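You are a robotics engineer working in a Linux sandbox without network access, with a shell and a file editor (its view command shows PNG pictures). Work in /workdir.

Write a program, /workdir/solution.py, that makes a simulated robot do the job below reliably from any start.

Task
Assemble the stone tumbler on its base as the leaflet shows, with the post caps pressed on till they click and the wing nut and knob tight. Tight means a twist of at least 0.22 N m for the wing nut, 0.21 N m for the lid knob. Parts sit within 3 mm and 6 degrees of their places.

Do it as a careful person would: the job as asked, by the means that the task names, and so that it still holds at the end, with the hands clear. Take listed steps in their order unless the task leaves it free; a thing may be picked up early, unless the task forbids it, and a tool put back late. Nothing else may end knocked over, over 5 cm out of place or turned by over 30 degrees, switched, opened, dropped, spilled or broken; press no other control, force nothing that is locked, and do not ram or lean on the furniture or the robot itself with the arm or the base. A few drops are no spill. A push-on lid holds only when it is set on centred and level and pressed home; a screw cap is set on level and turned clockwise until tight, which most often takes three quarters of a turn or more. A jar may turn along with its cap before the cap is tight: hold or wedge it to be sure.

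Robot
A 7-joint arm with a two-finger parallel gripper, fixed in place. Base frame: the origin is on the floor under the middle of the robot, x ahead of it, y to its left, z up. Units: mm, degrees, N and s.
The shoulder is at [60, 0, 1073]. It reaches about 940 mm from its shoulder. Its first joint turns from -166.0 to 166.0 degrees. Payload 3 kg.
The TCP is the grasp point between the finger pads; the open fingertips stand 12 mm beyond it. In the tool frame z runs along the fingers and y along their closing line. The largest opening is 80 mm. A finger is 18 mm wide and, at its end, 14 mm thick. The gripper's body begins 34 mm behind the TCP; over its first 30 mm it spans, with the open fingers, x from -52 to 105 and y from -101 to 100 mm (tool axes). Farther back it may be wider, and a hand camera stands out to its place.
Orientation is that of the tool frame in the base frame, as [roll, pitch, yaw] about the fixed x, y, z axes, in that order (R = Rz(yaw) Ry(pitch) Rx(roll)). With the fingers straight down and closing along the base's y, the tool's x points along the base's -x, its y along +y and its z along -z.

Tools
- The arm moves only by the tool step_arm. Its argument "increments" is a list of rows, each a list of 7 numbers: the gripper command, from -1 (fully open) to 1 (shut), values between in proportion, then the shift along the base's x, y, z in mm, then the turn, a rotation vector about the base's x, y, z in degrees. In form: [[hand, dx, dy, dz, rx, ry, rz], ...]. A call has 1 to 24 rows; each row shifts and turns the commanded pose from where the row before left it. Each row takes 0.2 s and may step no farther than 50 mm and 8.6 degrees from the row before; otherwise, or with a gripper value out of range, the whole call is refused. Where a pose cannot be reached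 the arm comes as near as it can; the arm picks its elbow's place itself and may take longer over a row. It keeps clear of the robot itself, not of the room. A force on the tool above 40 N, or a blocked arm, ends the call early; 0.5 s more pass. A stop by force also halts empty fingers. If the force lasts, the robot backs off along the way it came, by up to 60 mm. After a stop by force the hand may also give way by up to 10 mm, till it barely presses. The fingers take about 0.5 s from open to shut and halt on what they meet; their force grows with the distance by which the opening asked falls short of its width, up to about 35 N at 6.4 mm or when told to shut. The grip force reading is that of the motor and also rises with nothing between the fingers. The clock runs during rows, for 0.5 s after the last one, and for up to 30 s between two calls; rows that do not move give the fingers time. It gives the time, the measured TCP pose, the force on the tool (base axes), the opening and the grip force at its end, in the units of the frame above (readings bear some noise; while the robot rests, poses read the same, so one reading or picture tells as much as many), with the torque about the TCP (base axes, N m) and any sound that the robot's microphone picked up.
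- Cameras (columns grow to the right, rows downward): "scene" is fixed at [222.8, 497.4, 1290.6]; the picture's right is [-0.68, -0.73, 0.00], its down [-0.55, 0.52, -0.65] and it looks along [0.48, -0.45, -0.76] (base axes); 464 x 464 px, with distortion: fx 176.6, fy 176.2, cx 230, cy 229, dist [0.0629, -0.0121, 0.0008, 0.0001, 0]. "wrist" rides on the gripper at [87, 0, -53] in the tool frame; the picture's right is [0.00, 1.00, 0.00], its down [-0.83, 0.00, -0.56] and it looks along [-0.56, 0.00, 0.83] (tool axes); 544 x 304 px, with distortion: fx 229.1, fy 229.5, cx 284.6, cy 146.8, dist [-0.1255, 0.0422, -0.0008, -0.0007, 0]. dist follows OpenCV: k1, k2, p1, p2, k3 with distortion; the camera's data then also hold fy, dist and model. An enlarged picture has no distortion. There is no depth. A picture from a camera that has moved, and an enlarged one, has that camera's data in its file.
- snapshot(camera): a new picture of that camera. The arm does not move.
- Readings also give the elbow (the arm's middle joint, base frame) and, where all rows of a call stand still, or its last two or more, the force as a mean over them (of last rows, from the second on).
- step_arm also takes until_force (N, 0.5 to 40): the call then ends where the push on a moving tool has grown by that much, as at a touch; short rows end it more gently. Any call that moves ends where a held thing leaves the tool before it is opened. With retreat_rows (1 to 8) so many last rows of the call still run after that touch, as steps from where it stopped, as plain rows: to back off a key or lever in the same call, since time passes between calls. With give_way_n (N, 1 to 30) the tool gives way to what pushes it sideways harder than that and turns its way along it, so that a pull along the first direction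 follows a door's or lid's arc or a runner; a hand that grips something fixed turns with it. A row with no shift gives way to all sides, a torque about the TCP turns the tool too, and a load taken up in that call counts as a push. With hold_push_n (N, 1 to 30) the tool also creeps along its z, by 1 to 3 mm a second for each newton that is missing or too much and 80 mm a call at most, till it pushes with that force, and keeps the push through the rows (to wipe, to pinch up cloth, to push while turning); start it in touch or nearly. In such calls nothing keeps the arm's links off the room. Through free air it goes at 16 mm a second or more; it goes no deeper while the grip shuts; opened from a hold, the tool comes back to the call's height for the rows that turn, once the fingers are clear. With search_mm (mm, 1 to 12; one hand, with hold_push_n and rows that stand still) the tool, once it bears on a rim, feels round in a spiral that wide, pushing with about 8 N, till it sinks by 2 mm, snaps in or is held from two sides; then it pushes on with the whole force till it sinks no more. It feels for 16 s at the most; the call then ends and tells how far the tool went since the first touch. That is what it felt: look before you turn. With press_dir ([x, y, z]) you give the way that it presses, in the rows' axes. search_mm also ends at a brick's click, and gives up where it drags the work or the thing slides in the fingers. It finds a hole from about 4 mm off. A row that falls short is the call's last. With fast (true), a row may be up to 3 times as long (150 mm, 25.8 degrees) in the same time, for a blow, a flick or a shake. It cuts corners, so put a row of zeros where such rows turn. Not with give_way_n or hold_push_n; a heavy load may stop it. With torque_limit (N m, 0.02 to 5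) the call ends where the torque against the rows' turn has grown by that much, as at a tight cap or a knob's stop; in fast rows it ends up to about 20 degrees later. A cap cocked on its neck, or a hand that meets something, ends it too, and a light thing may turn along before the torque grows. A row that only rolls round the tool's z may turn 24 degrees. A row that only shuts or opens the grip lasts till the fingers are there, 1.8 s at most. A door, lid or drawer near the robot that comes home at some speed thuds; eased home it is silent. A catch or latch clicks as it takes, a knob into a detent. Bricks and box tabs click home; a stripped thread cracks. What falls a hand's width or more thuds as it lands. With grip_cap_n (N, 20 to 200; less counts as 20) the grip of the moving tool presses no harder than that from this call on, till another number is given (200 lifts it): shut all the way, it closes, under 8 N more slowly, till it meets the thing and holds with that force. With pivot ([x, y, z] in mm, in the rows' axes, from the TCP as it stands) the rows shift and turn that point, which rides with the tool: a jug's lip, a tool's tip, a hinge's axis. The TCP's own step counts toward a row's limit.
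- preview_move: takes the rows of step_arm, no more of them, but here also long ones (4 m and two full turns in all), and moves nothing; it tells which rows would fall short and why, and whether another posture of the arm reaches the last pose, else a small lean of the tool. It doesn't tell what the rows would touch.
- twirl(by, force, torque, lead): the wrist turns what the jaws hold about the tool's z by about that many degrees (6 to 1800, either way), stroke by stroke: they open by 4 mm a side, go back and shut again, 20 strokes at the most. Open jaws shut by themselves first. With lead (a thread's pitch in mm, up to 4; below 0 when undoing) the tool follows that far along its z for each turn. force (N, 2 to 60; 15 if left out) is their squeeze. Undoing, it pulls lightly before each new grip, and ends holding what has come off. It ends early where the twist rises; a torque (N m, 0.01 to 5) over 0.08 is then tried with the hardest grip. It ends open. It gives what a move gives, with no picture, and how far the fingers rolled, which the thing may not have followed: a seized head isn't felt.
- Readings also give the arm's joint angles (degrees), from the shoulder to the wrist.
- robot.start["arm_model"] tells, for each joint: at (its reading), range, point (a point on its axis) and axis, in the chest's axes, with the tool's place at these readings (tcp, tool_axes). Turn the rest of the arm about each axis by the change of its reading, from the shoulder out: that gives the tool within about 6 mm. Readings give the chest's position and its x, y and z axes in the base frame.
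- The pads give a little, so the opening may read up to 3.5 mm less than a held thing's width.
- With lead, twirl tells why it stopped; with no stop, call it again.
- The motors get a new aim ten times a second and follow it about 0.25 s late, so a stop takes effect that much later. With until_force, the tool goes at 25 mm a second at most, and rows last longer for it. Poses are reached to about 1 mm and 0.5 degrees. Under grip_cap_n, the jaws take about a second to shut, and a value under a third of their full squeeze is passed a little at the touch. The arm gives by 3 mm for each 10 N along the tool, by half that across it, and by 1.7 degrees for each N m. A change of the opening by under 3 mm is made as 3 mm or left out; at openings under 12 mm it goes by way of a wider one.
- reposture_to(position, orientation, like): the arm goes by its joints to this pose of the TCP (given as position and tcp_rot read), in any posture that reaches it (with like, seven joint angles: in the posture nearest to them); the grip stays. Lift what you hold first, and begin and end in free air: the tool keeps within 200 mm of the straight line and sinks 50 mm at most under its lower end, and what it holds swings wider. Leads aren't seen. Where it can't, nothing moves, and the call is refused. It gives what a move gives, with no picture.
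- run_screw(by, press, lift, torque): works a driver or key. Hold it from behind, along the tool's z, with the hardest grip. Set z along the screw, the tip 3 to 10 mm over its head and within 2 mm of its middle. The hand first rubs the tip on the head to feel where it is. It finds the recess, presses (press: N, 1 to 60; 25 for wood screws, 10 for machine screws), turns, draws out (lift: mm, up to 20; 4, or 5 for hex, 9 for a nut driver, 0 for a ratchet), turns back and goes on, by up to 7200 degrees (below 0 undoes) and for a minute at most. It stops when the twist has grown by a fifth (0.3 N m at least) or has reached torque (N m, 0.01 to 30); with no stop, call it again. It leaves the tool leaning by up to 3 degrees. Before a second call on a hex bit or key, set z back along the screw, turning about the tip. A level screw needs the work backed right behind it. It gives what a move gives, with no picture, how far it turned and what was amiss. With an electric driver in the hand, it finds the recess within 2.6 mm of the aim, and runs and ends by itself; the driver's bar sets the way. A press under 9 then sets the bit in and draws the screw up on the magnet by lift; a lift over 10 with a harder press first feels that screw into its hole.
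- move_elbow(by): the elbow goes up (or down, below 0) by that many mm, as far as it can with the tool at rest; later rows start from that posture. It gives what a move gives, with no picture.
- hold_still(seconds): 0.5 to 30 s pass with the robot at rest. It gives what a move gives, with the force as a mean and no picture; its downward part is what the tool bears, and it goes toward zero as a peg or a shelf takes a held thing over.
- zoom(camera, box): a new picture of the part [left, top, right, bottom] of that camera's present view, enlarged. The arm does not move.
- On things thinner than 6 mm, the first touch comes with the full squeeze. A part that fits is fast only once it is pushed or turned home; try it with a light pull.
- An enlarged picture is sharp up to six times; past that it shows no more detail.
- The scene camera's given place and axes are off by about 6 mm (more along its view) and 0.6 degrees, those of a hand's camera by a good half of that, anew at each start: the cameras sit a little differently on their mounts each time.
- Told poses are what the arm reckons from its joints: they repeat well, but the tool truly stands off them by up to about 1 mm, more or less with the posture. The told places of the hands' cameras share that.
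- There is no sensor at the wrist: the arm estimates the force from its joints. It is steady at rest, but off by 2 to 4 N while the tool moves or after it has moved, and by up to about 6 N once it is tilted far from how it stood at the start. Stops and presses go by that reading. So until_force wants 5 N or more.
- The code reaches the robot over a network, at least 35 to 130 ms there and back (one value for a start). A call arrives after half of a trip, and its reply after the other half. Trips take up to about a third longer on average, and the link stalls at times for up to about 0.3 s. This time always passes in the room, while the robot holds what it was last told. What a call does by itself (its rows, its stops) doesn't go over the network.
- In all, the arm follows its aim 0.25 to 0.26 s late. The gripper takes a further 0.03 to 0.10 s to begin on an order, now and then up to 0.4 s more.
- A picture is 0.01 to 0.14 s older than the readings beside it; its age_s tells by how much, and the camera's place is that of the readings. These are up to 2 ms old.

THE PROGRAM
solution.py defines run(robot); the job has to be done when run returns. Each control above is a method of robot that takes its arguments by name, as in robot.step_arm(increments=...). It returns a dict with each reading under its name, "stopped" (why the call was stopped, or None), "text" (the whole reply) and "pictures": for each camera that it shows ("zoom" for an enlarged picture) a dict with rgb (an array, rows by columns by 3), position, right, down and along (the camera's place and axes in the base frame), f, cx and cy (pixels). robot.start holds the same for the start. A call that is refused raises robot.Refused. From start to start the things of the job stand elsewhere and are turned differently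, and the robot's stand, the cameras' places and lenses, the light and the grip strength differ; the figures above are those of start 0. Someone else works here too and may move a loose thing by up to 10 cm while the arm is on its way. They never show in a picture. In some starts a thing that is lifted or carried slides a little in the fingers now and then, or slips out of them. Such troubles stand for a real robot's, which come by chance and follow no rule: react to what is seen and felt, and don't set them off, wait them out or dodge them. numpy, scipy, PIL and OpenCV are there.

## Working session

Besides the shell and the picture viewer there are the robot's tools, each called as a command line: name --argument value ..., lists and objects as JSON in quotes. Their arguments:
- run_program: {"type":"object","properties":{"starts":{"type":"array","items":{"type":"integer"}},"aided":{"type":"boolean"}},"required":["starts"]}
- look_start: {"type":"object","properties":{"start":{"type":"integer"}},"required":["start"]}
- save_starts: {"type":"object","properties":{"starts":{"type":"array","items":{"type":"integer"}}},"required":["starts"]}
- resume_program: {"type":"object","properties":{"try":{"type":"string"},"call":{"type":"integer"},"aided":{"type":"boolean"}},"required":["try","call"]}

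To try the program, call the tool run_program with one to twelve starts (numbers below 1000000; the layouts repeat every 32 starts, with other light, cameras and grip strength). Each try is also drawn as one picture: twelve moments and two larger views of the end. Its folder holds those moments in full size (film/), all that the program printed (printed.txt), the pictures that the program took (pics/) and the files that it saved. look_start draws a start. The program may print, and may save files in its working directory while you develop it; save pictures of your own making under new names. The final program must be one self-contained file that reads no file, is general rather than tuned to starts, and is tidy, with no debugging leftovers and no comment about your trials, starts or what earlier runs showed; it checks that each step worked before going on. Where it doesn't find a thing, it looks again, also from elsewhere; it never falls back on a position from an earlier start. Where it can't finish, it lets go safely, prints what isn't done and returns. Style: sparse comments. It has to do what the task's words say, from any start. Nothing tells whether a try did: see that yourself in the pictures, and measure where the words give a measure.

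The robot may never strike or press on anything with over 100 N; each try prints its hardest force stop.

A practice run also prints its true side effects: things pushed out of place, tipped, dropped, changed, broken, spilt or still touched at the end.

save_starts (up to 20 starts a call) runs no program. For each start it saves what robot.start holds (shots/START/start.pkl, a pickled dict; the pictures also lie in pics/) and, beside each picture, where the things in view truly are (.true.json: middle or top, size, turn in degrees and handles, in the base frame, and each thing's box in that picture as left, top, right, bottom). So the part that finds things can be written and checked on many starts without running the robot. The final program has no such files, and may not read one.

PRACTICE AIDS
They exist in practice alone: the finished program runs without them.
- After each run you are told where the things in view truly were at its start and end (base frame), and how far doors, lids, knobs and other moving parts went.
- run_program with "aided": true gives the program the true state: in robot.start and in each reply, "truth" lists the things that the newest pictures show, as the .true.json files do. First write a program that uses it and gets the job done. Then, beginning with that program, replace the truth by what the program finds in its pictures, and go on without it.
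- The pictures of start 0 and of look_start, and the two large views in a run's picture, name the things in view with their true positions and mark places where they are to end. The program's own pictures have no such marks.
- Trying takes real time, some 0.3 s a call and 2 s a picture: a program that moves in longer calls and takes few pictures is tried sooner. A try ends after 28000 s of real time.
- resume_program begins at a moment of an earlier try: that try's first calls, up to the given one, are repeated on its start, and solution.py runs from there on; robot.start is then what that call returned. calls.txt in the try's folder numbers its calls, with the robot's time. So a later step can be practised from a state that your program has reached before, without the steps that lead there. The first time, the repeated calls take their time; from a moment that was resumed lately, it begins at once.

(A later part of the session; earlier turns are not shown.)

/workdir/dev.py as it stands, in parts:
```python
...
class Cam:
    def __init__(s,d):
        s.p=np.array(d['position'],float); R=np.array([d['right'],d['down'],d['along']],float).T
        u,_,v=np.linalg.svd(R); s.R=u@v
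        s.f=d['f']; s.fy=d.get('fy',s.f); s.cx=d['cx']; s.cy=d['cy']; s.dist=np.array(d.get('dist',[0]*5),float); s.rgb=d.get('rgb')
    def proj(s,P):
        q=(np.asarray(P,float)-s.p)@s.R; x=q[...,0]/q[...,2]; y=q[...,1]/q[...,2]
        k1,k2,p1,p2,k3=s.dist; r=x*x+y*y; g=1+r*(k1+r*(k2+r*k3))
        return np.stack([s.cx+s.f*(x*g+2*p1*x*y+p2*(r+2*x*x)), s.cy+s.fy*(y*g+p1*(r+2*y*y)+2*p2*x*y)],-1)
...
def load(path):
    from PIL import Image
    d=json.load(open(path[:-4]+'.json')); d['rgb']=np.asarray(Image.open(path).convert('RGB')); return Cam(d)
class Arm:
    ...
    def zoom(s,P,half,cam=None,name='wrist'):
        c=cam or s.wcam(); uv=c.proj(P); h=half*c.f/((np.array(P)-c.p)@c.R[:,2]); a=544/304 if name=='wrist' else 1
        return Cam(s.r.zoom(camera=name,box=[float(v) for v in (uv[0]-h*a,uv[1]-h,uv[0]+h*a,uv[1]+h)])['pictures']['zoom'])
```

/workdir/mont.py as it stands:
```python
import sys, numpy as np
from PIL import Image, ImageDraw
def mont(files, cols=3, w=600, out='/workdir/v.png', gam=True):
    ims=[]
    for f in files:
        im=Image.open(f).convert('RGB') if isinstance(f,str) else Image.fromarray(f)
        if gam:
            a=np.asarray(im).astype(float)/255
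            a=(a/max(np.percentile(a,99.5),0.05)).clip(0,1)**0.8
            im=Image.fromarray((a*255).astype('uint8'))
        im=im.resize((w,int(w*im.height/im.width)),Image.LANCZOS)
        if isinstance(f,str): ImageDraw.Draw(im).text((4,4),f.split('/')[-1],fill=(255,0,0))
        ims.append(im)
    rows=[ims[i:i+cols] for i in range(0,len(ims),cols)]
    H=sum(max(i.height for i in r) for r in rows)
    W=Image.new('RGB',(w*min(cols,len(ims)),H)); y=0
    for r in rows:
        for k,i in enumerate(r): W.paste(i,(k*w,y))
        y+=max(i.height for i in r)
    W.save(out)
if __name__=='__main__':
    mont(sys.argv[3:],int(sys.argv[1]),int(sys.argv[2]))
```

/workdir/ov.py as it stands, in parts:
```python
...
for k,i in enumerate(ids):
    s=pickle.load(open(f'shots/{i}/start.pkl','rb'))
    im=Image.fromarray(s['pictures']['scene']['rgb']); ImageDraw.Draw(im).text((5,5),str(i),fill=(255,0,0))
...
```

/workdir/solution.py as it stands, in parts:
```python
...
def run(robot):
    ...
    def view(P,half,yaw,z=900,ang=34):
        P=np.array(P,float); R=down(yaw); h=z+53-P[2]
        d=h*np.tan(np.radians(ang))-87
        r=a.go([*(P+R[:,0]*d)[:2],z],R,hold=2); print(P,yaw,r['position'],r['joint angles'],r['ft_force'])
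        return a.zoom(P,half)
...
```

View /workdir/v.png

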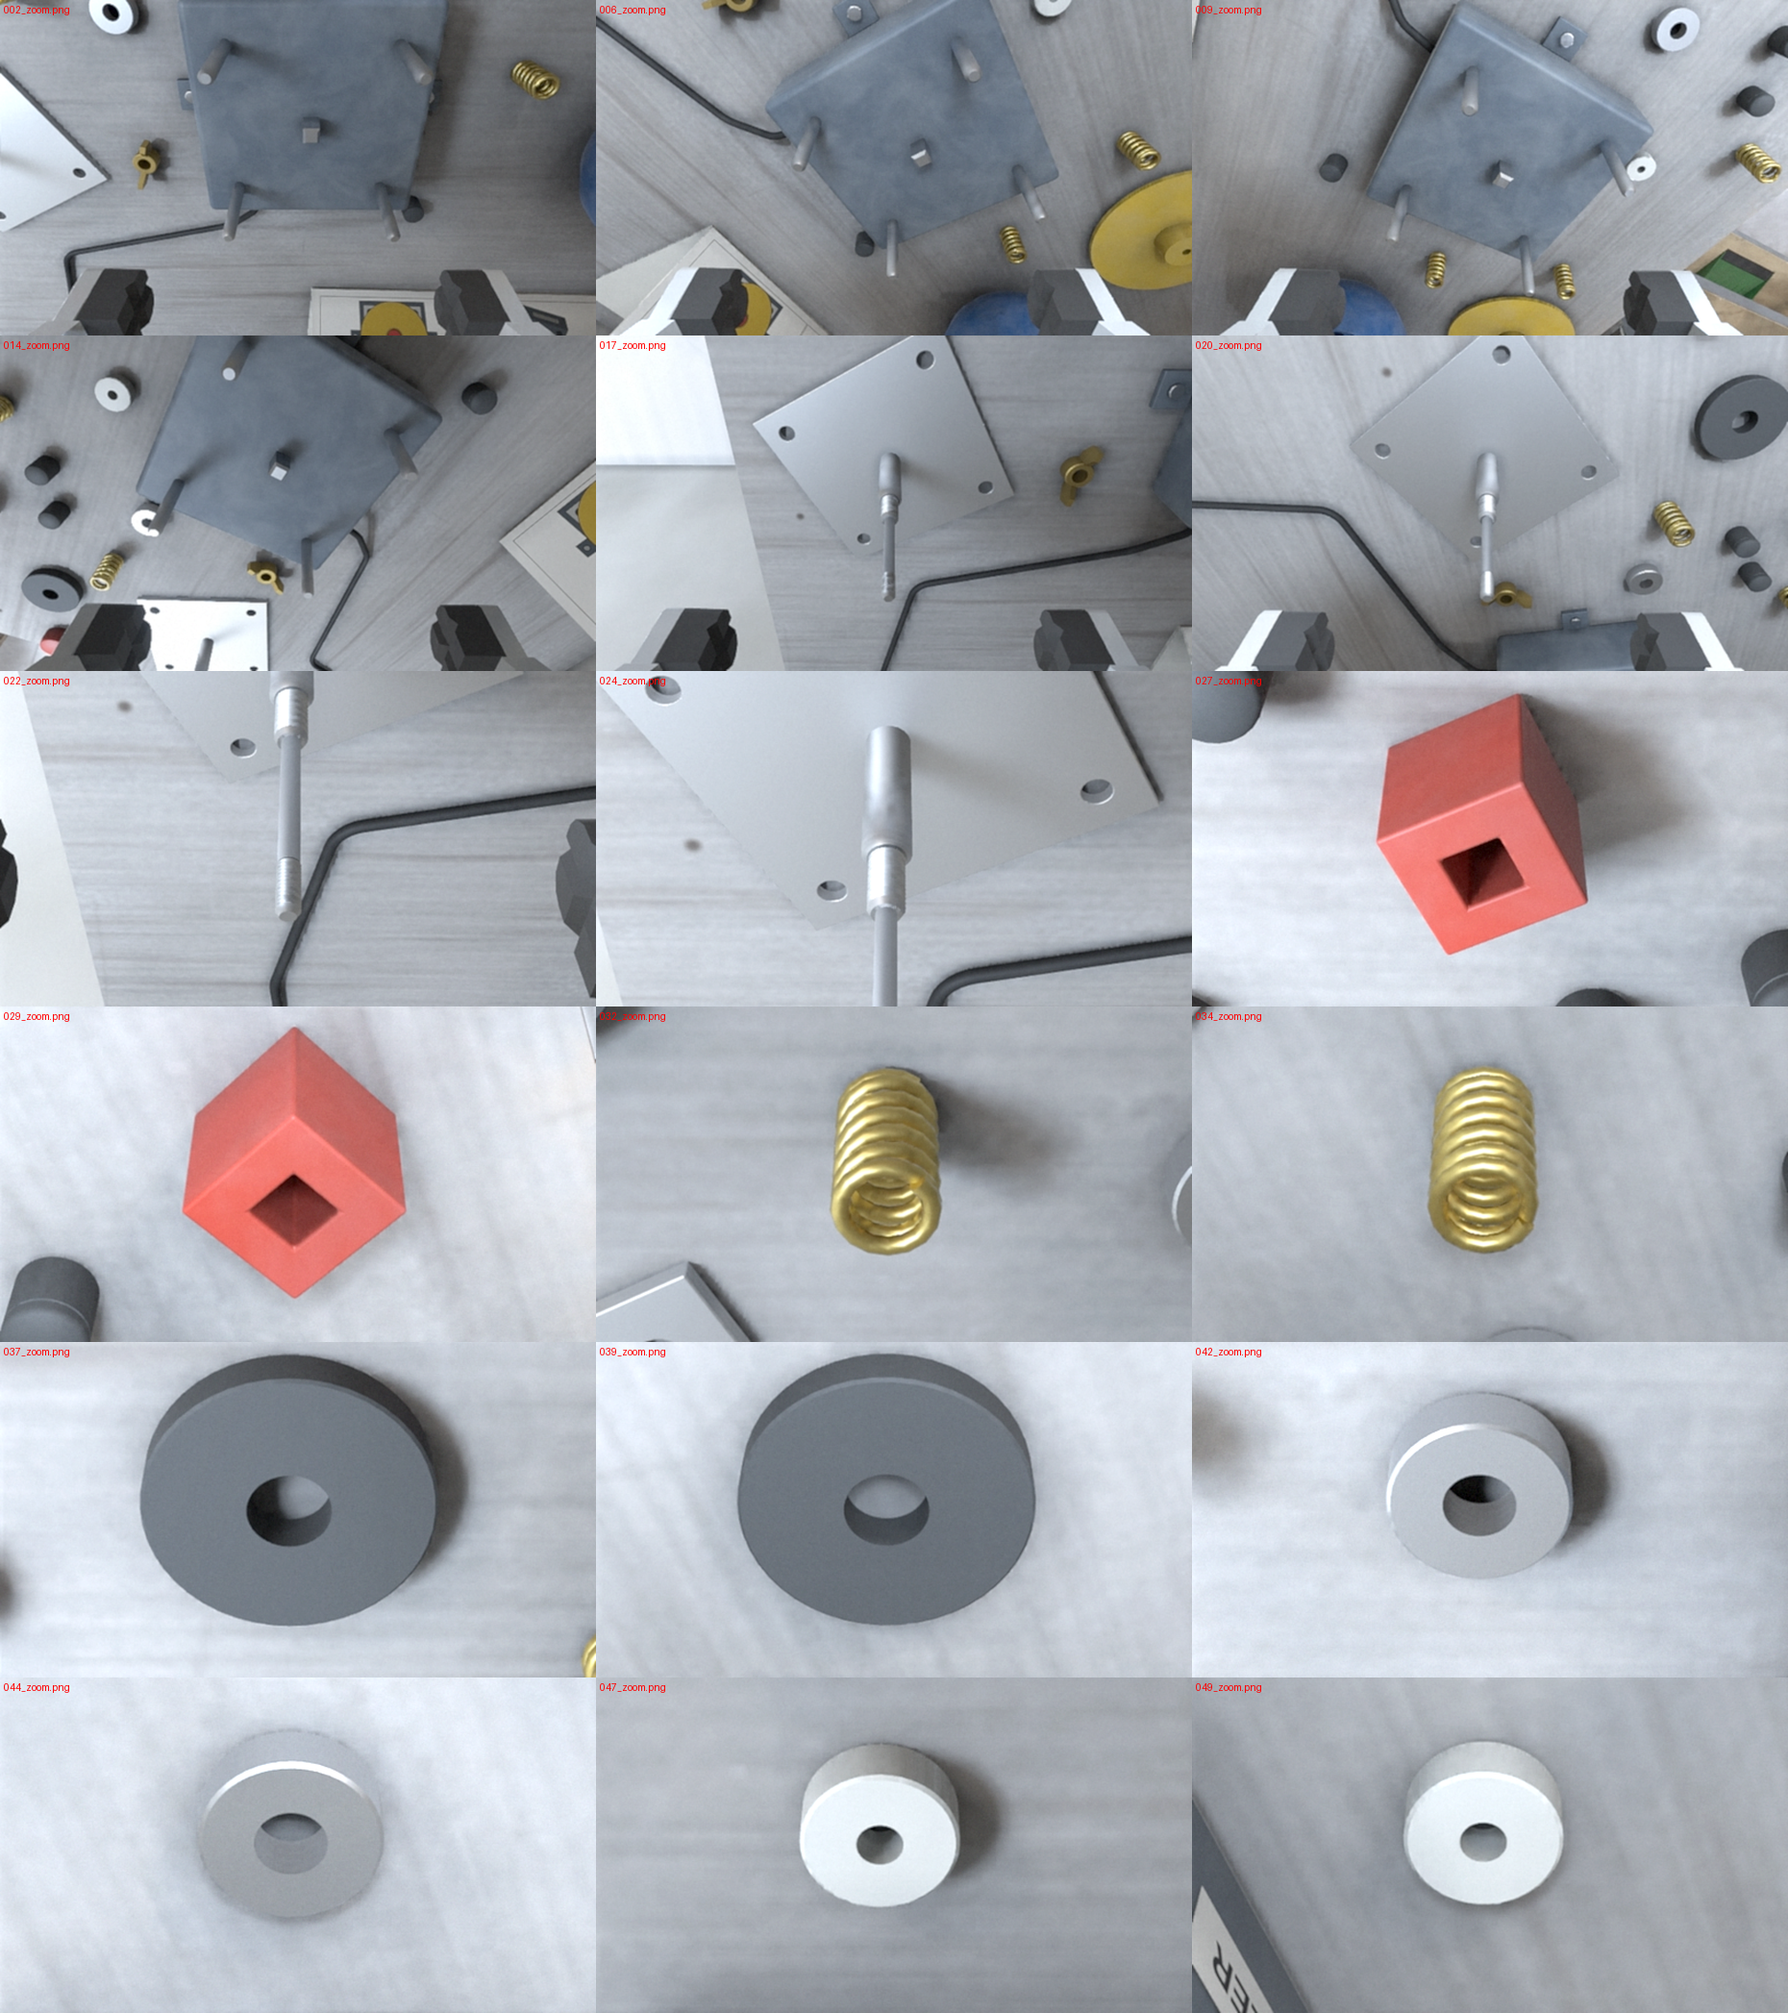

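```bash
cd /workdir; python3 mont.py 4 470 $(ls runs/004_start0/pics/*_zoom.png | tail -n +19)
```

```text
(no output)
```

View /workdir/v.png

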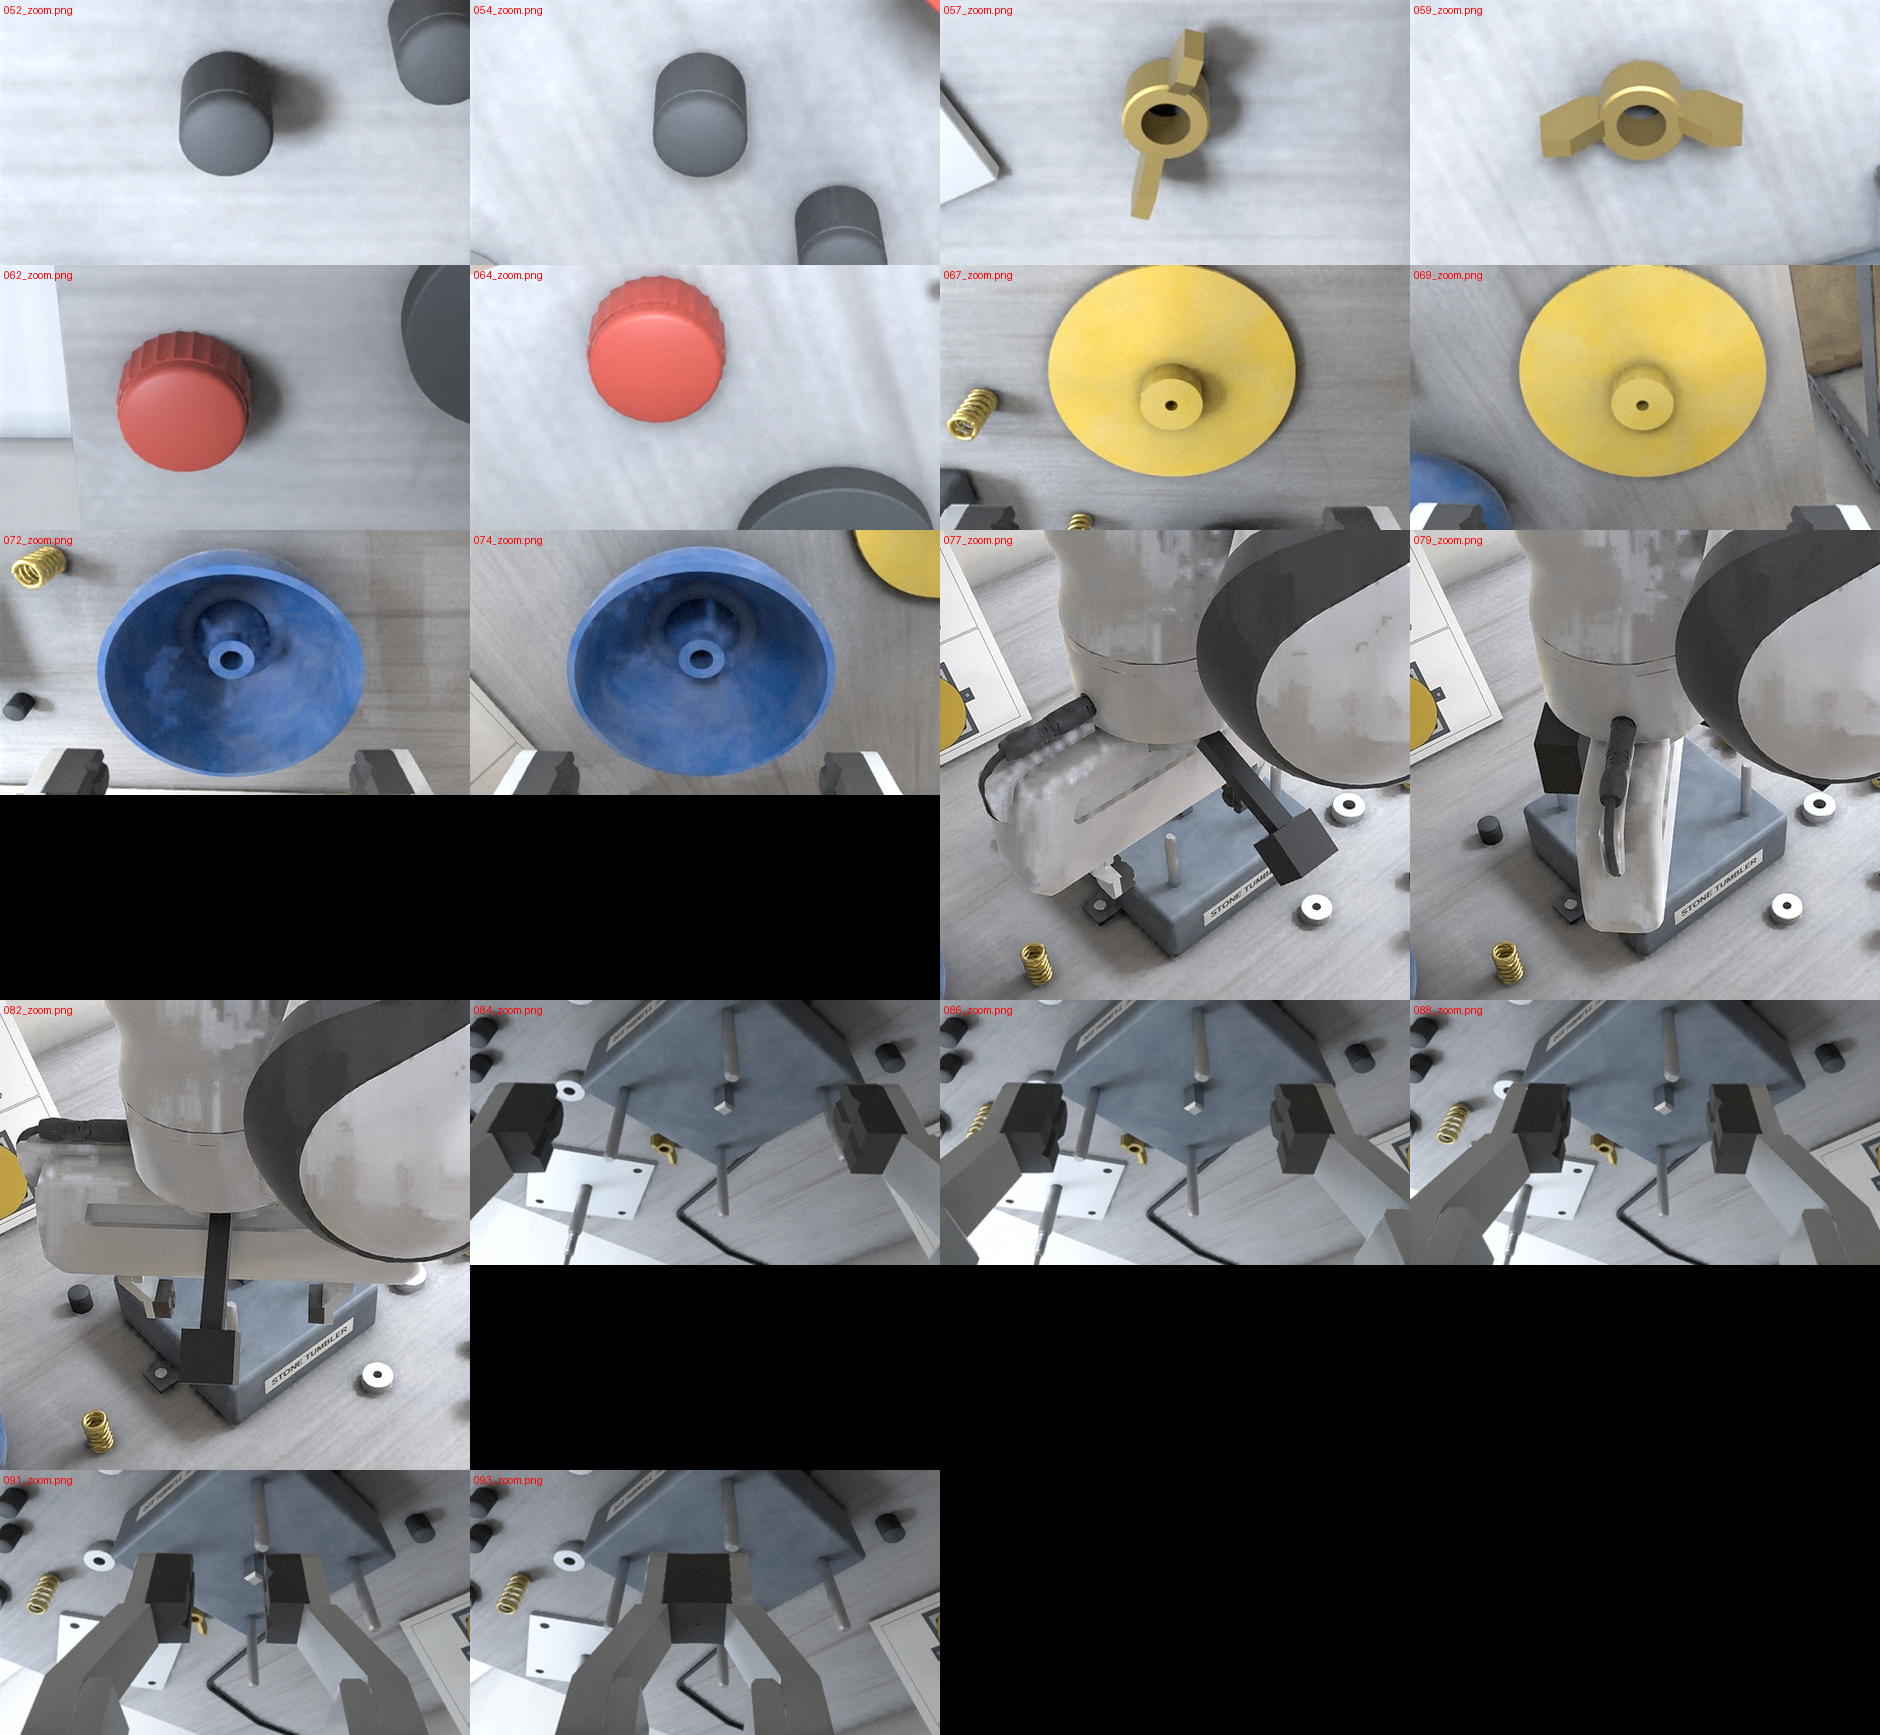

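```bash
cd /workdir; cat > lay.py <<'EOF'
import sys,pickle,json,numpy as np,cv2
from dev import *
ids=[int(a) for a in sys.argv[1:]]
tiles=[]
for i in ids:
    s=pickle.load(open(f'shots/{i}/start.pkl','rb'))
    t=json.load(open(f'shots/{i}/pics/000_scene.true.json'))['things']
    c=Cam(s['pictures']['scene'])
    S=3.5; x0,y0=-400,-600; n=460
    X,Y=np.meshgrid(x0+S*np.arange(n),y0+S*(n-1-np.arange(n)))
    P=np.stack([X,Y,X*0+730],-1); uv=c.proj(P).astype(np.float32); uv[((P-c.p)@c.R[:,2])<50]=-1
    im=cv2.remap(c.rgb,uv[...,0],uv[...,1],cv2.INTER_LINEAR); im=(np.clip(im/255*1.6,0,1)**0.7*255).astype('uint8')
    px=lambda p:(int((p[0]-x0)/S),int(n-1-(p[1]-y0)/S))
    for x in t: cv2.circle(im,px(x['centre']),int(x['size'][0]/2/S)+1,(255,0,255),1)
    cv2.circle(im,px([60,0]),4,(255,0,0),-1); cv2.circle(im,px([60,0]),int(800/S),(255,0,0),1); cv2.circle(im,px([60,0]),int(330/S),(255,0,0),1);cv2.circle(im,px(s['position']),4,(0,255,0),-1)
    cv2.putText(im,str(i),(5,20),0,0.7,(255,255,0),2); tiles.append(im)
    r=[np.hypot(x['centre'][0]-60,x['centre'][1]) for x in t]
    print(i,'rmin %.0f %s rmax %.0f %s'%(min(r),t[np.argmin(r)]['name'],max(r),t[np.argmax(r)]['name']),s['joint angles'])
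while len(tiles)%4: tiles.append(tiles[0]*0)
cv2.imwrite('v.png',np.vstack([np.hstack(tiles[i:i+4]) for i in range(0,len(tiles),4)])[...,::-1])
EOF
python3 lay.py $(seq 0 15)
```

```text
0 rmin 320 post cap rmax 760 tumbler bowl [-18.8, -30.6, -1.1, 153.8, -0.7, 56.8, -19.4]
1 rmin 328 wing nut rmax 790 tumbler bowl [31.0, -17.4, 0.5, 145.1, 0.2, 52.3, 31.4]
2 rmin 346 post cap rmax 803 tumbler bowl [26.9, -18.4, 1.5, 142.2, 0.6, 56.2, 28.0]
3 rmin 361 bowl cushion rmax 833 tumbler bowl [24.1, -28.5, 1.7, 153.2, 1.0, 55.2, 25.1]
4 rmin 403 nylon washer rmax 833 tumbler bowl [-13.9, -39.8, -2.7, 150.8, -1.8, 69.0, -15.5]
5 rmin 339 post cap rmax 754 tumbler bowl [4.2, -26.3, 0.6, 147.0, 0.3, 59.2, 4.6]
6 rmin 422 post cap rmax 855 tumbler bowl [75.5, -27.4, 7.6, 142.4, 3.9, 64.8, 80.6]
7 rmin 389 post cap rmax 854 tumbler bowl [24.0, -36.3, 0.3, 151.4, 0.1, 64.9, 24.1]
8 rmin 344 coil spring rmax 890 tumbler bowl [18.0, -39.3, -1.3, 149.9, -0.9, 69.4, 17.3]
9 rmin 394 coil spring rmax 847 tumbler bowl [42.7, -9.4, 0.0, 131.5, 0.0, 57.9, 42.7]
10 rmin 435 nylon washer rmax 854 tumbler bowl [23.1, -13.2, 0.2, 132.6, 0.1, 60.7, 23.3]
11 rmin 418 coil spring rmax 857 tumbler bowl [11.0, -38.4, -1.2, 151.6, -0.8, 66.9, 10.3]
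12 rmin 376 steel spacer rmax 860 tumbler bowl [67.9, -10.0, 0.9, 137.0, 0.3, 52.9, 68.6]
13 rmin 392 post cap rmax 842 tumbler bowl [-4.4, -21.8, -16.4, 141.6, -7.1, 59.4, -16.2]
14 rmin 277 post cap rmax 793 tumbler bowl [36.4, -30.2, 0.9, 142.0, 0.5, 68.0, 37.0]
15 rmin 442 bowl cushion rmax 787 tumbler bowl [6.6, -13.8, -21.3, 139.5, -6.3, 53.5, -10.5]
```

View /workdir/v.png

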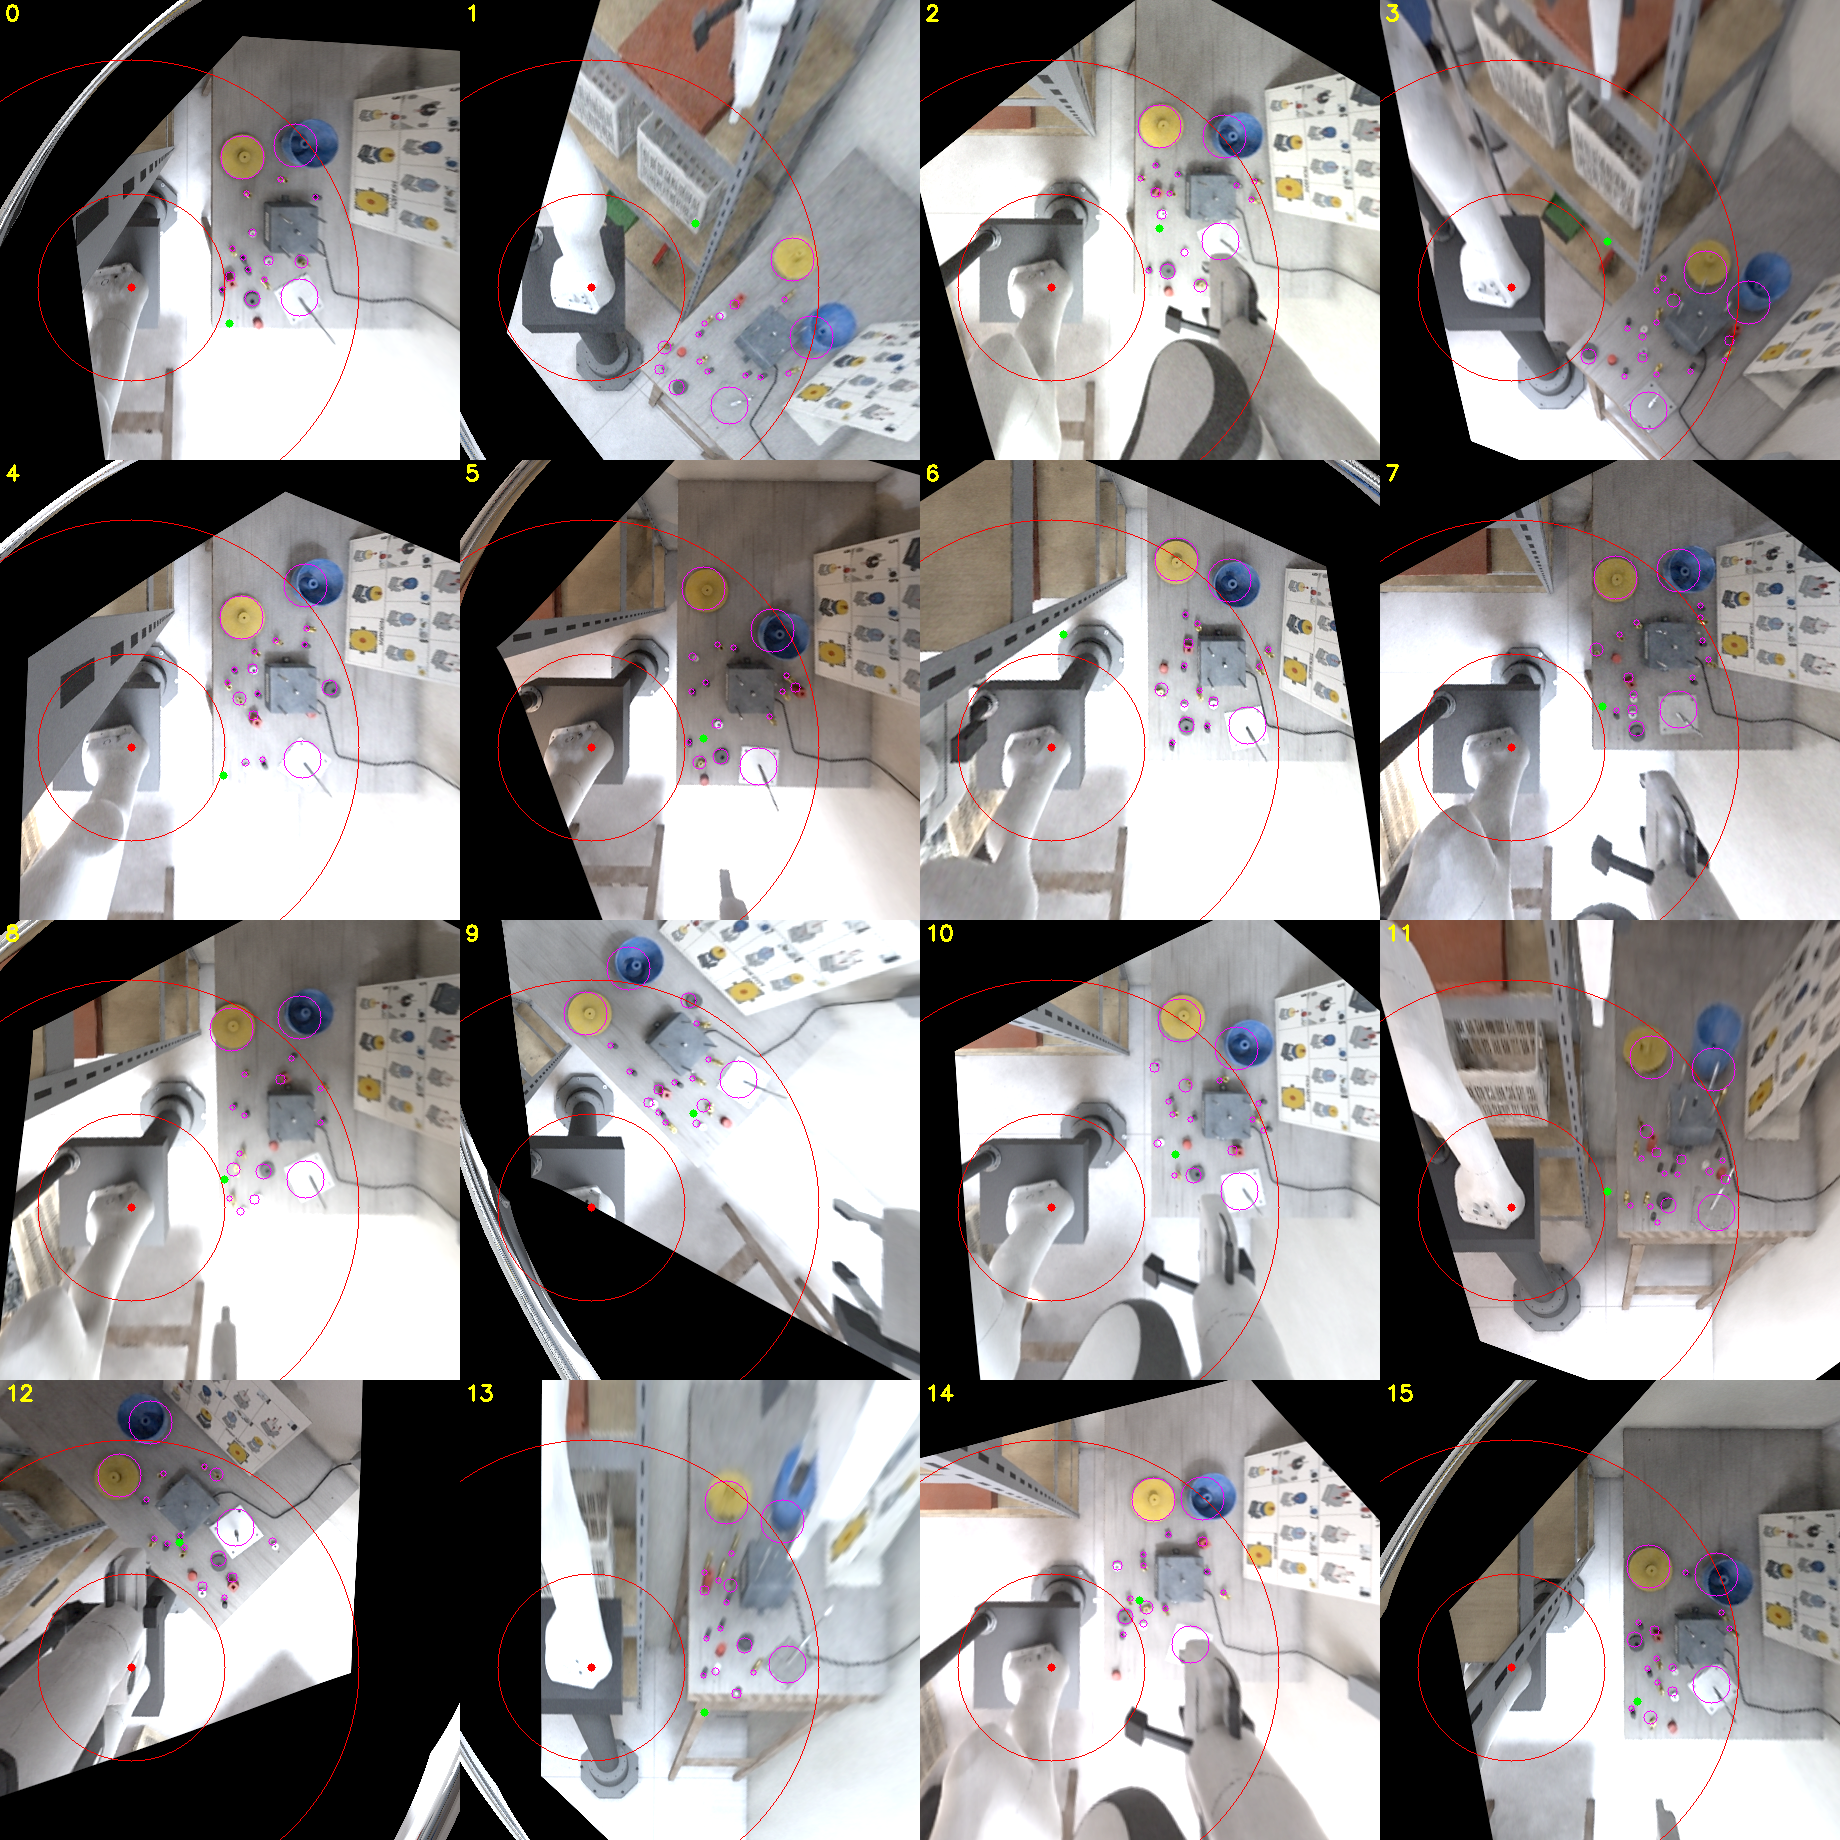

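```bash
cd /workdir; cat > meas.py <<'EOF'
import numpy as np, cv2, copy
from dev import *
from scipy.optimize import least_squares
from scipy.ndimage import map_coordinates
def corrected(c,d):
    c2=copy.copy(c); c2.p=c.p+c.R@d[:3]; c2.R=c.R@Rot.from_rotvec(d[3:],degrees=True).as_matrix(); return c2
def circ(c,x,y,z,r,part='all',n=60,lim=0.15):
    a0=np.arctan2(c.p[1]-y,c.p[0]-x)
    if part=='all': a=np.linspace(0,2*np.pi,n,endpoint=False)
    elif part=='near': a=a0+np.linspace(-1.3,1.3,n//2)
    else: a=a0+np.pi+np.linspace(-1.3,1.3,n//2)
    return np.stack([x+r*np.cos(a),y+r*np.sin(a),z+0*a],-1), np.stack([-np.sin(a),np.cos(a),0*a],-1)
def line(A,B,n=15):
    A=np.array(A,float);B=np.array(B,float); t=np.linspace(.1,.9,n)[:,None]; return A+t*(B-A),np.tile((B-A)/np.linalg.norm(B-A),(n,1))
def sil(c,x,y,z0,z1,r,n=12):
    a0=np.arctan2(c.p[1]-y,c.p[0]-x); da=np.arccos(r/np.hypot(c.p[1]-y,c.p[0]-x)); o=[]
    for s in (1,-1):
        u,v=x+r*np.cos(a0+s*da),y+r*np.sin(a0+s*da); o.append(line([u,v,z0],[u,v,z1],n))
    return np.vstack([k[0] for k in o]),np.vstack([k[1] for k in o])
def search(c,P,T,reach):
    if not hasattr(c,'img'): c.img=cv2.GaussianBlur(np.sqrt(c.rgb.astype(np.float32)/255),(0,0),0.8)
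    uv=c.proj(P); t=c.proj(P+0.05*T)-uv; t/=np.linalg.norm(t,axis=1)[:,None]; n=np.stack([-t[:,1],t[:,0]],1)
    s=np.arange(-reach-1,reach+1.01,0.5); prof=0
    for k in (-2,0,2):
        q=(uv[:,None]+s[None,:,None]*n[:,None]+k*t[:,None]).astype(np.float32)
        prof=prof+cv2.remap(c.img,q[...,0],q[...,1],cv2.INTER_CUBIC,borderMode=cv2.BORDER_REPLICATE)/3
    g=np.linalg.norm(prof[:,2:]-prof[:,:-2],axis=2); s=s[1:-1]
    i=np.clip(np.argmax(g*np.exp(-(s/reach)**2*0.7),1),1,len(s)-2); k=np.arange(len(i)); a,b,d=g[k,i-1],g[k,i],g[k,i+1]
    off=s[i]+0.5*np.clip(0.5*(a-d)/np.minimum(a-2*b+d,-1e-6),-1,1); h,w=c.rgb.shape[:2]
    ok=(uv[:,0]>3)&(uv[:,1]>3)&(uv[:,0]<w-4)&(uv[:,1]<h-4)
    return uv+off[:,None]*n,n,np.clip(b/0.015,0,1)*ok
def solve(par,free,items,reaches=(12,8,5,3,2,2),prior={}):
    def cams(p): return [corrected(c,np.array([p[k] for k in ('tx','ty','tz','rx','ry','rz')])) for c,_ in items]
    def geo(p,cs): 
        o=[]
        for c,(_,f) in zip(cs,items):
            g=f(p,c); o.append((np.vstack([k[0] for k in g]),np.vstack([k[1] for k in g])))
        return o
    for c,_ in items: c.img=cv2.GaussianBlur(np.sqrt(c.rgb.astype(np.float32)/255),(0,0),0.8)
    for reach in reaches:
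        cs=cams(par); m=[search(c,P,T,reach) for c,(P,T) in zip(cs,geo(par,cs))]
        def res(x):
            p={**par,**dict(zip(free,x))}; cs=cams(p)
            return np.concatenate([((c.proj(P)-q)*n).sum(1)*w for c,(P,T),(q,n,w) in zip(cs,geo(p,cs),m)]+[[(p[k]-v[0])/v[1] for k,v in prior.items()]])
        r=least_squares(res,[par[k] for k in free],loss='cauchy',f_scale=max(0.5,reach/4),max_nfev=8); par.update(zip(free,r.x))
    print('med',np.median(np.abs(r.fun)),{k:round(float(par[k]),2) for k in free})
    out=[]
    for c,(P,T) in zip(cams(par),geo(par,cams(par))):
        im=cv2.resize(c.rgb,None,fx=2,fy=2,interpolation=cv2.INTER_CUBIC)
        for u in c.proj(P): cv2.circle(im,(int((u[0]*2+.5)*8),int((u[1]*2+.5)*8)),10,(0,255,0),-1,cv2.LINE_AA,3)
        out.append(im)
    return out
def sq(x,y,z,s,yaw,sy=None):
    c,n=np.cos(np.radians(yaw)),np.sin(np.radians(yaw)); sy=sy or s
    K=[[x+(a*s*c-b*sy*n)/2,y+(a*s*n+b*sy*c)/2,z] for a,b in((1,1),(-1,1),(-1,-1),(1,-1))]
    return [line(K[i],K[(i+1)%4]) for i in range(4)],K
EOF
cat > m1.py <<'EOF'
from meas import *
from mont import mont
L=lambda n:load(f'runs/004_start0/pics/{n:03d}_zoom.png')
p=dict(tx=0,ty=0,tz=0,rx=0,ry=0,rz=0, cux=483,cuy=-38,cur=27,cuh=7.7, wx=483,wy=192,wh=3.5,wr=11.2, sx=539,sy=96,sh=5.5,sr=13.2, lx=447,ly=454,lr=75,lz=734,lbr=17,lh=3.5, bx=634,by=498,br=74,bri=70,bbz=775,bbr=14,bh=7.5, kx=406,ky=40,ka=-154,ks=28,kh=11,kz=763,bz=805,lbz=758)
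cu=lambda p,c:[circ(c,p['cux'],p['cuy'],740,p['cuh']),circ(c,p['cux'],p['cuy'],739.2,p['cur'],'far'),circ(c,p['cux'],p['cuy'],730.8,p['cur'],'near')]
wa=lambda p,c:[circ(c,p['wx'],p['wy'],740,p['wh']),circ(c,p['wx'],p['wy'],739.2,12,'far'),circ(c,p['wx'],p['wy'],730.8,12,'near')]
sp=lambda p,c:[circ(c,p['sx'],p['sy'],740,p['sh']),circ(c,p['sx'],p['sy'],740,p['sr'],'near')]
li=lambda p,c:[circ(c,p['lx'],p['ly'],p['lz'],p['lr'],'far'),circ(c,p['lx'],p['ly'],p['lbz'],p['lbr']),circ(c,p['lx'],p['ly'],p['lbz'],p['lh'])]
bo=lambda p,c:[circ(c,p['bx'],p['by'],p['bz'],p['br']),circ(c,p['bx'],p['by'],p['bz'],p['bri'],'near'),circ(c,p['bx'],p['by'],p['bbz'],p['bbr']),circ(c,p['bx'],p['by'],p['bbz'],p['bh'])]
co=lambda p,c:sq(p['kx'],p['ky'],p['kz'],p['ks'],p['ka'])[0]+sq(p['kx'],p['ky'],p['kz'],p['kh'],p['ka'])[0]
items=[(L(37),cu),(L(39),cu),(L(47),wa),(L(49),wa),(L(42),sp),(L(44),sp),(L(27),co),(L(29),co)]
solve(p,['tx','ty','tz'],items,(25,18,12))
free=['tx','ty','tz','rx','ry','rz']+[k for k in p if k[0] in 'cwsk' and k!='kz']
pr=dict(rx=(0,.1),ry=(0,.1),rz=(0,.1))
for k,v in dict(cux=483,cuy=-38,wx=483,wy=192,sx=539,sy=96,kx=406,ky=40).items(): pr[k]=(v,0.3)
o=solve(p,free,items,prior=pr)
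it2=[(L(67),li),(L(69),li),(L(72),bo),(L(74),bo)]
o+=solve(p,[k for k in p if k[0] in 'lb' and k not in('bz','lbz')],it2,(8,5,3,2,2))
mont(o,3,620,gam=False)
EOF
python3 m1.py
```

```text
med 2.5735897207210403 {'tx': 1.53, 'ty': 2.64, 'tz': -2.79}
med 0.2169048659356626 {'tx': 1.3, 'ty': 3.41, 'tz': -2.17, 'rx': 0.39, 'ry': 0.0, 'rz': -0.0, 'cux': 482.51, 'cuy': -38.88, 'cur': 26.9, 'cuh': 7.65, 'wx': 482.17, 'wy': 190.86, 'wh': 3.47, 'wr': 1293815.54, 'sx': 538.04, 'sy': 94.95, 'sh': 5.49, 'sr': 13.32, 'kx': 404.77, 'ky': 39.18, 'ka': -154.58, 'ks': 27.56, 'kh': 11.2}
med 0.2882939464368949 {'lx': 446.27, 'ly': 452.73, 'lr': 74.97, 'lz': 739.48, 'lbr': 17.95, 'lh': 3.35, 'bx': 633.97, 'by': 496.53, 'br': 73.42, 'bri': 69.5, 'bbz': 769.66, 'bbr': 15.02, 'bh': 7.34}
```

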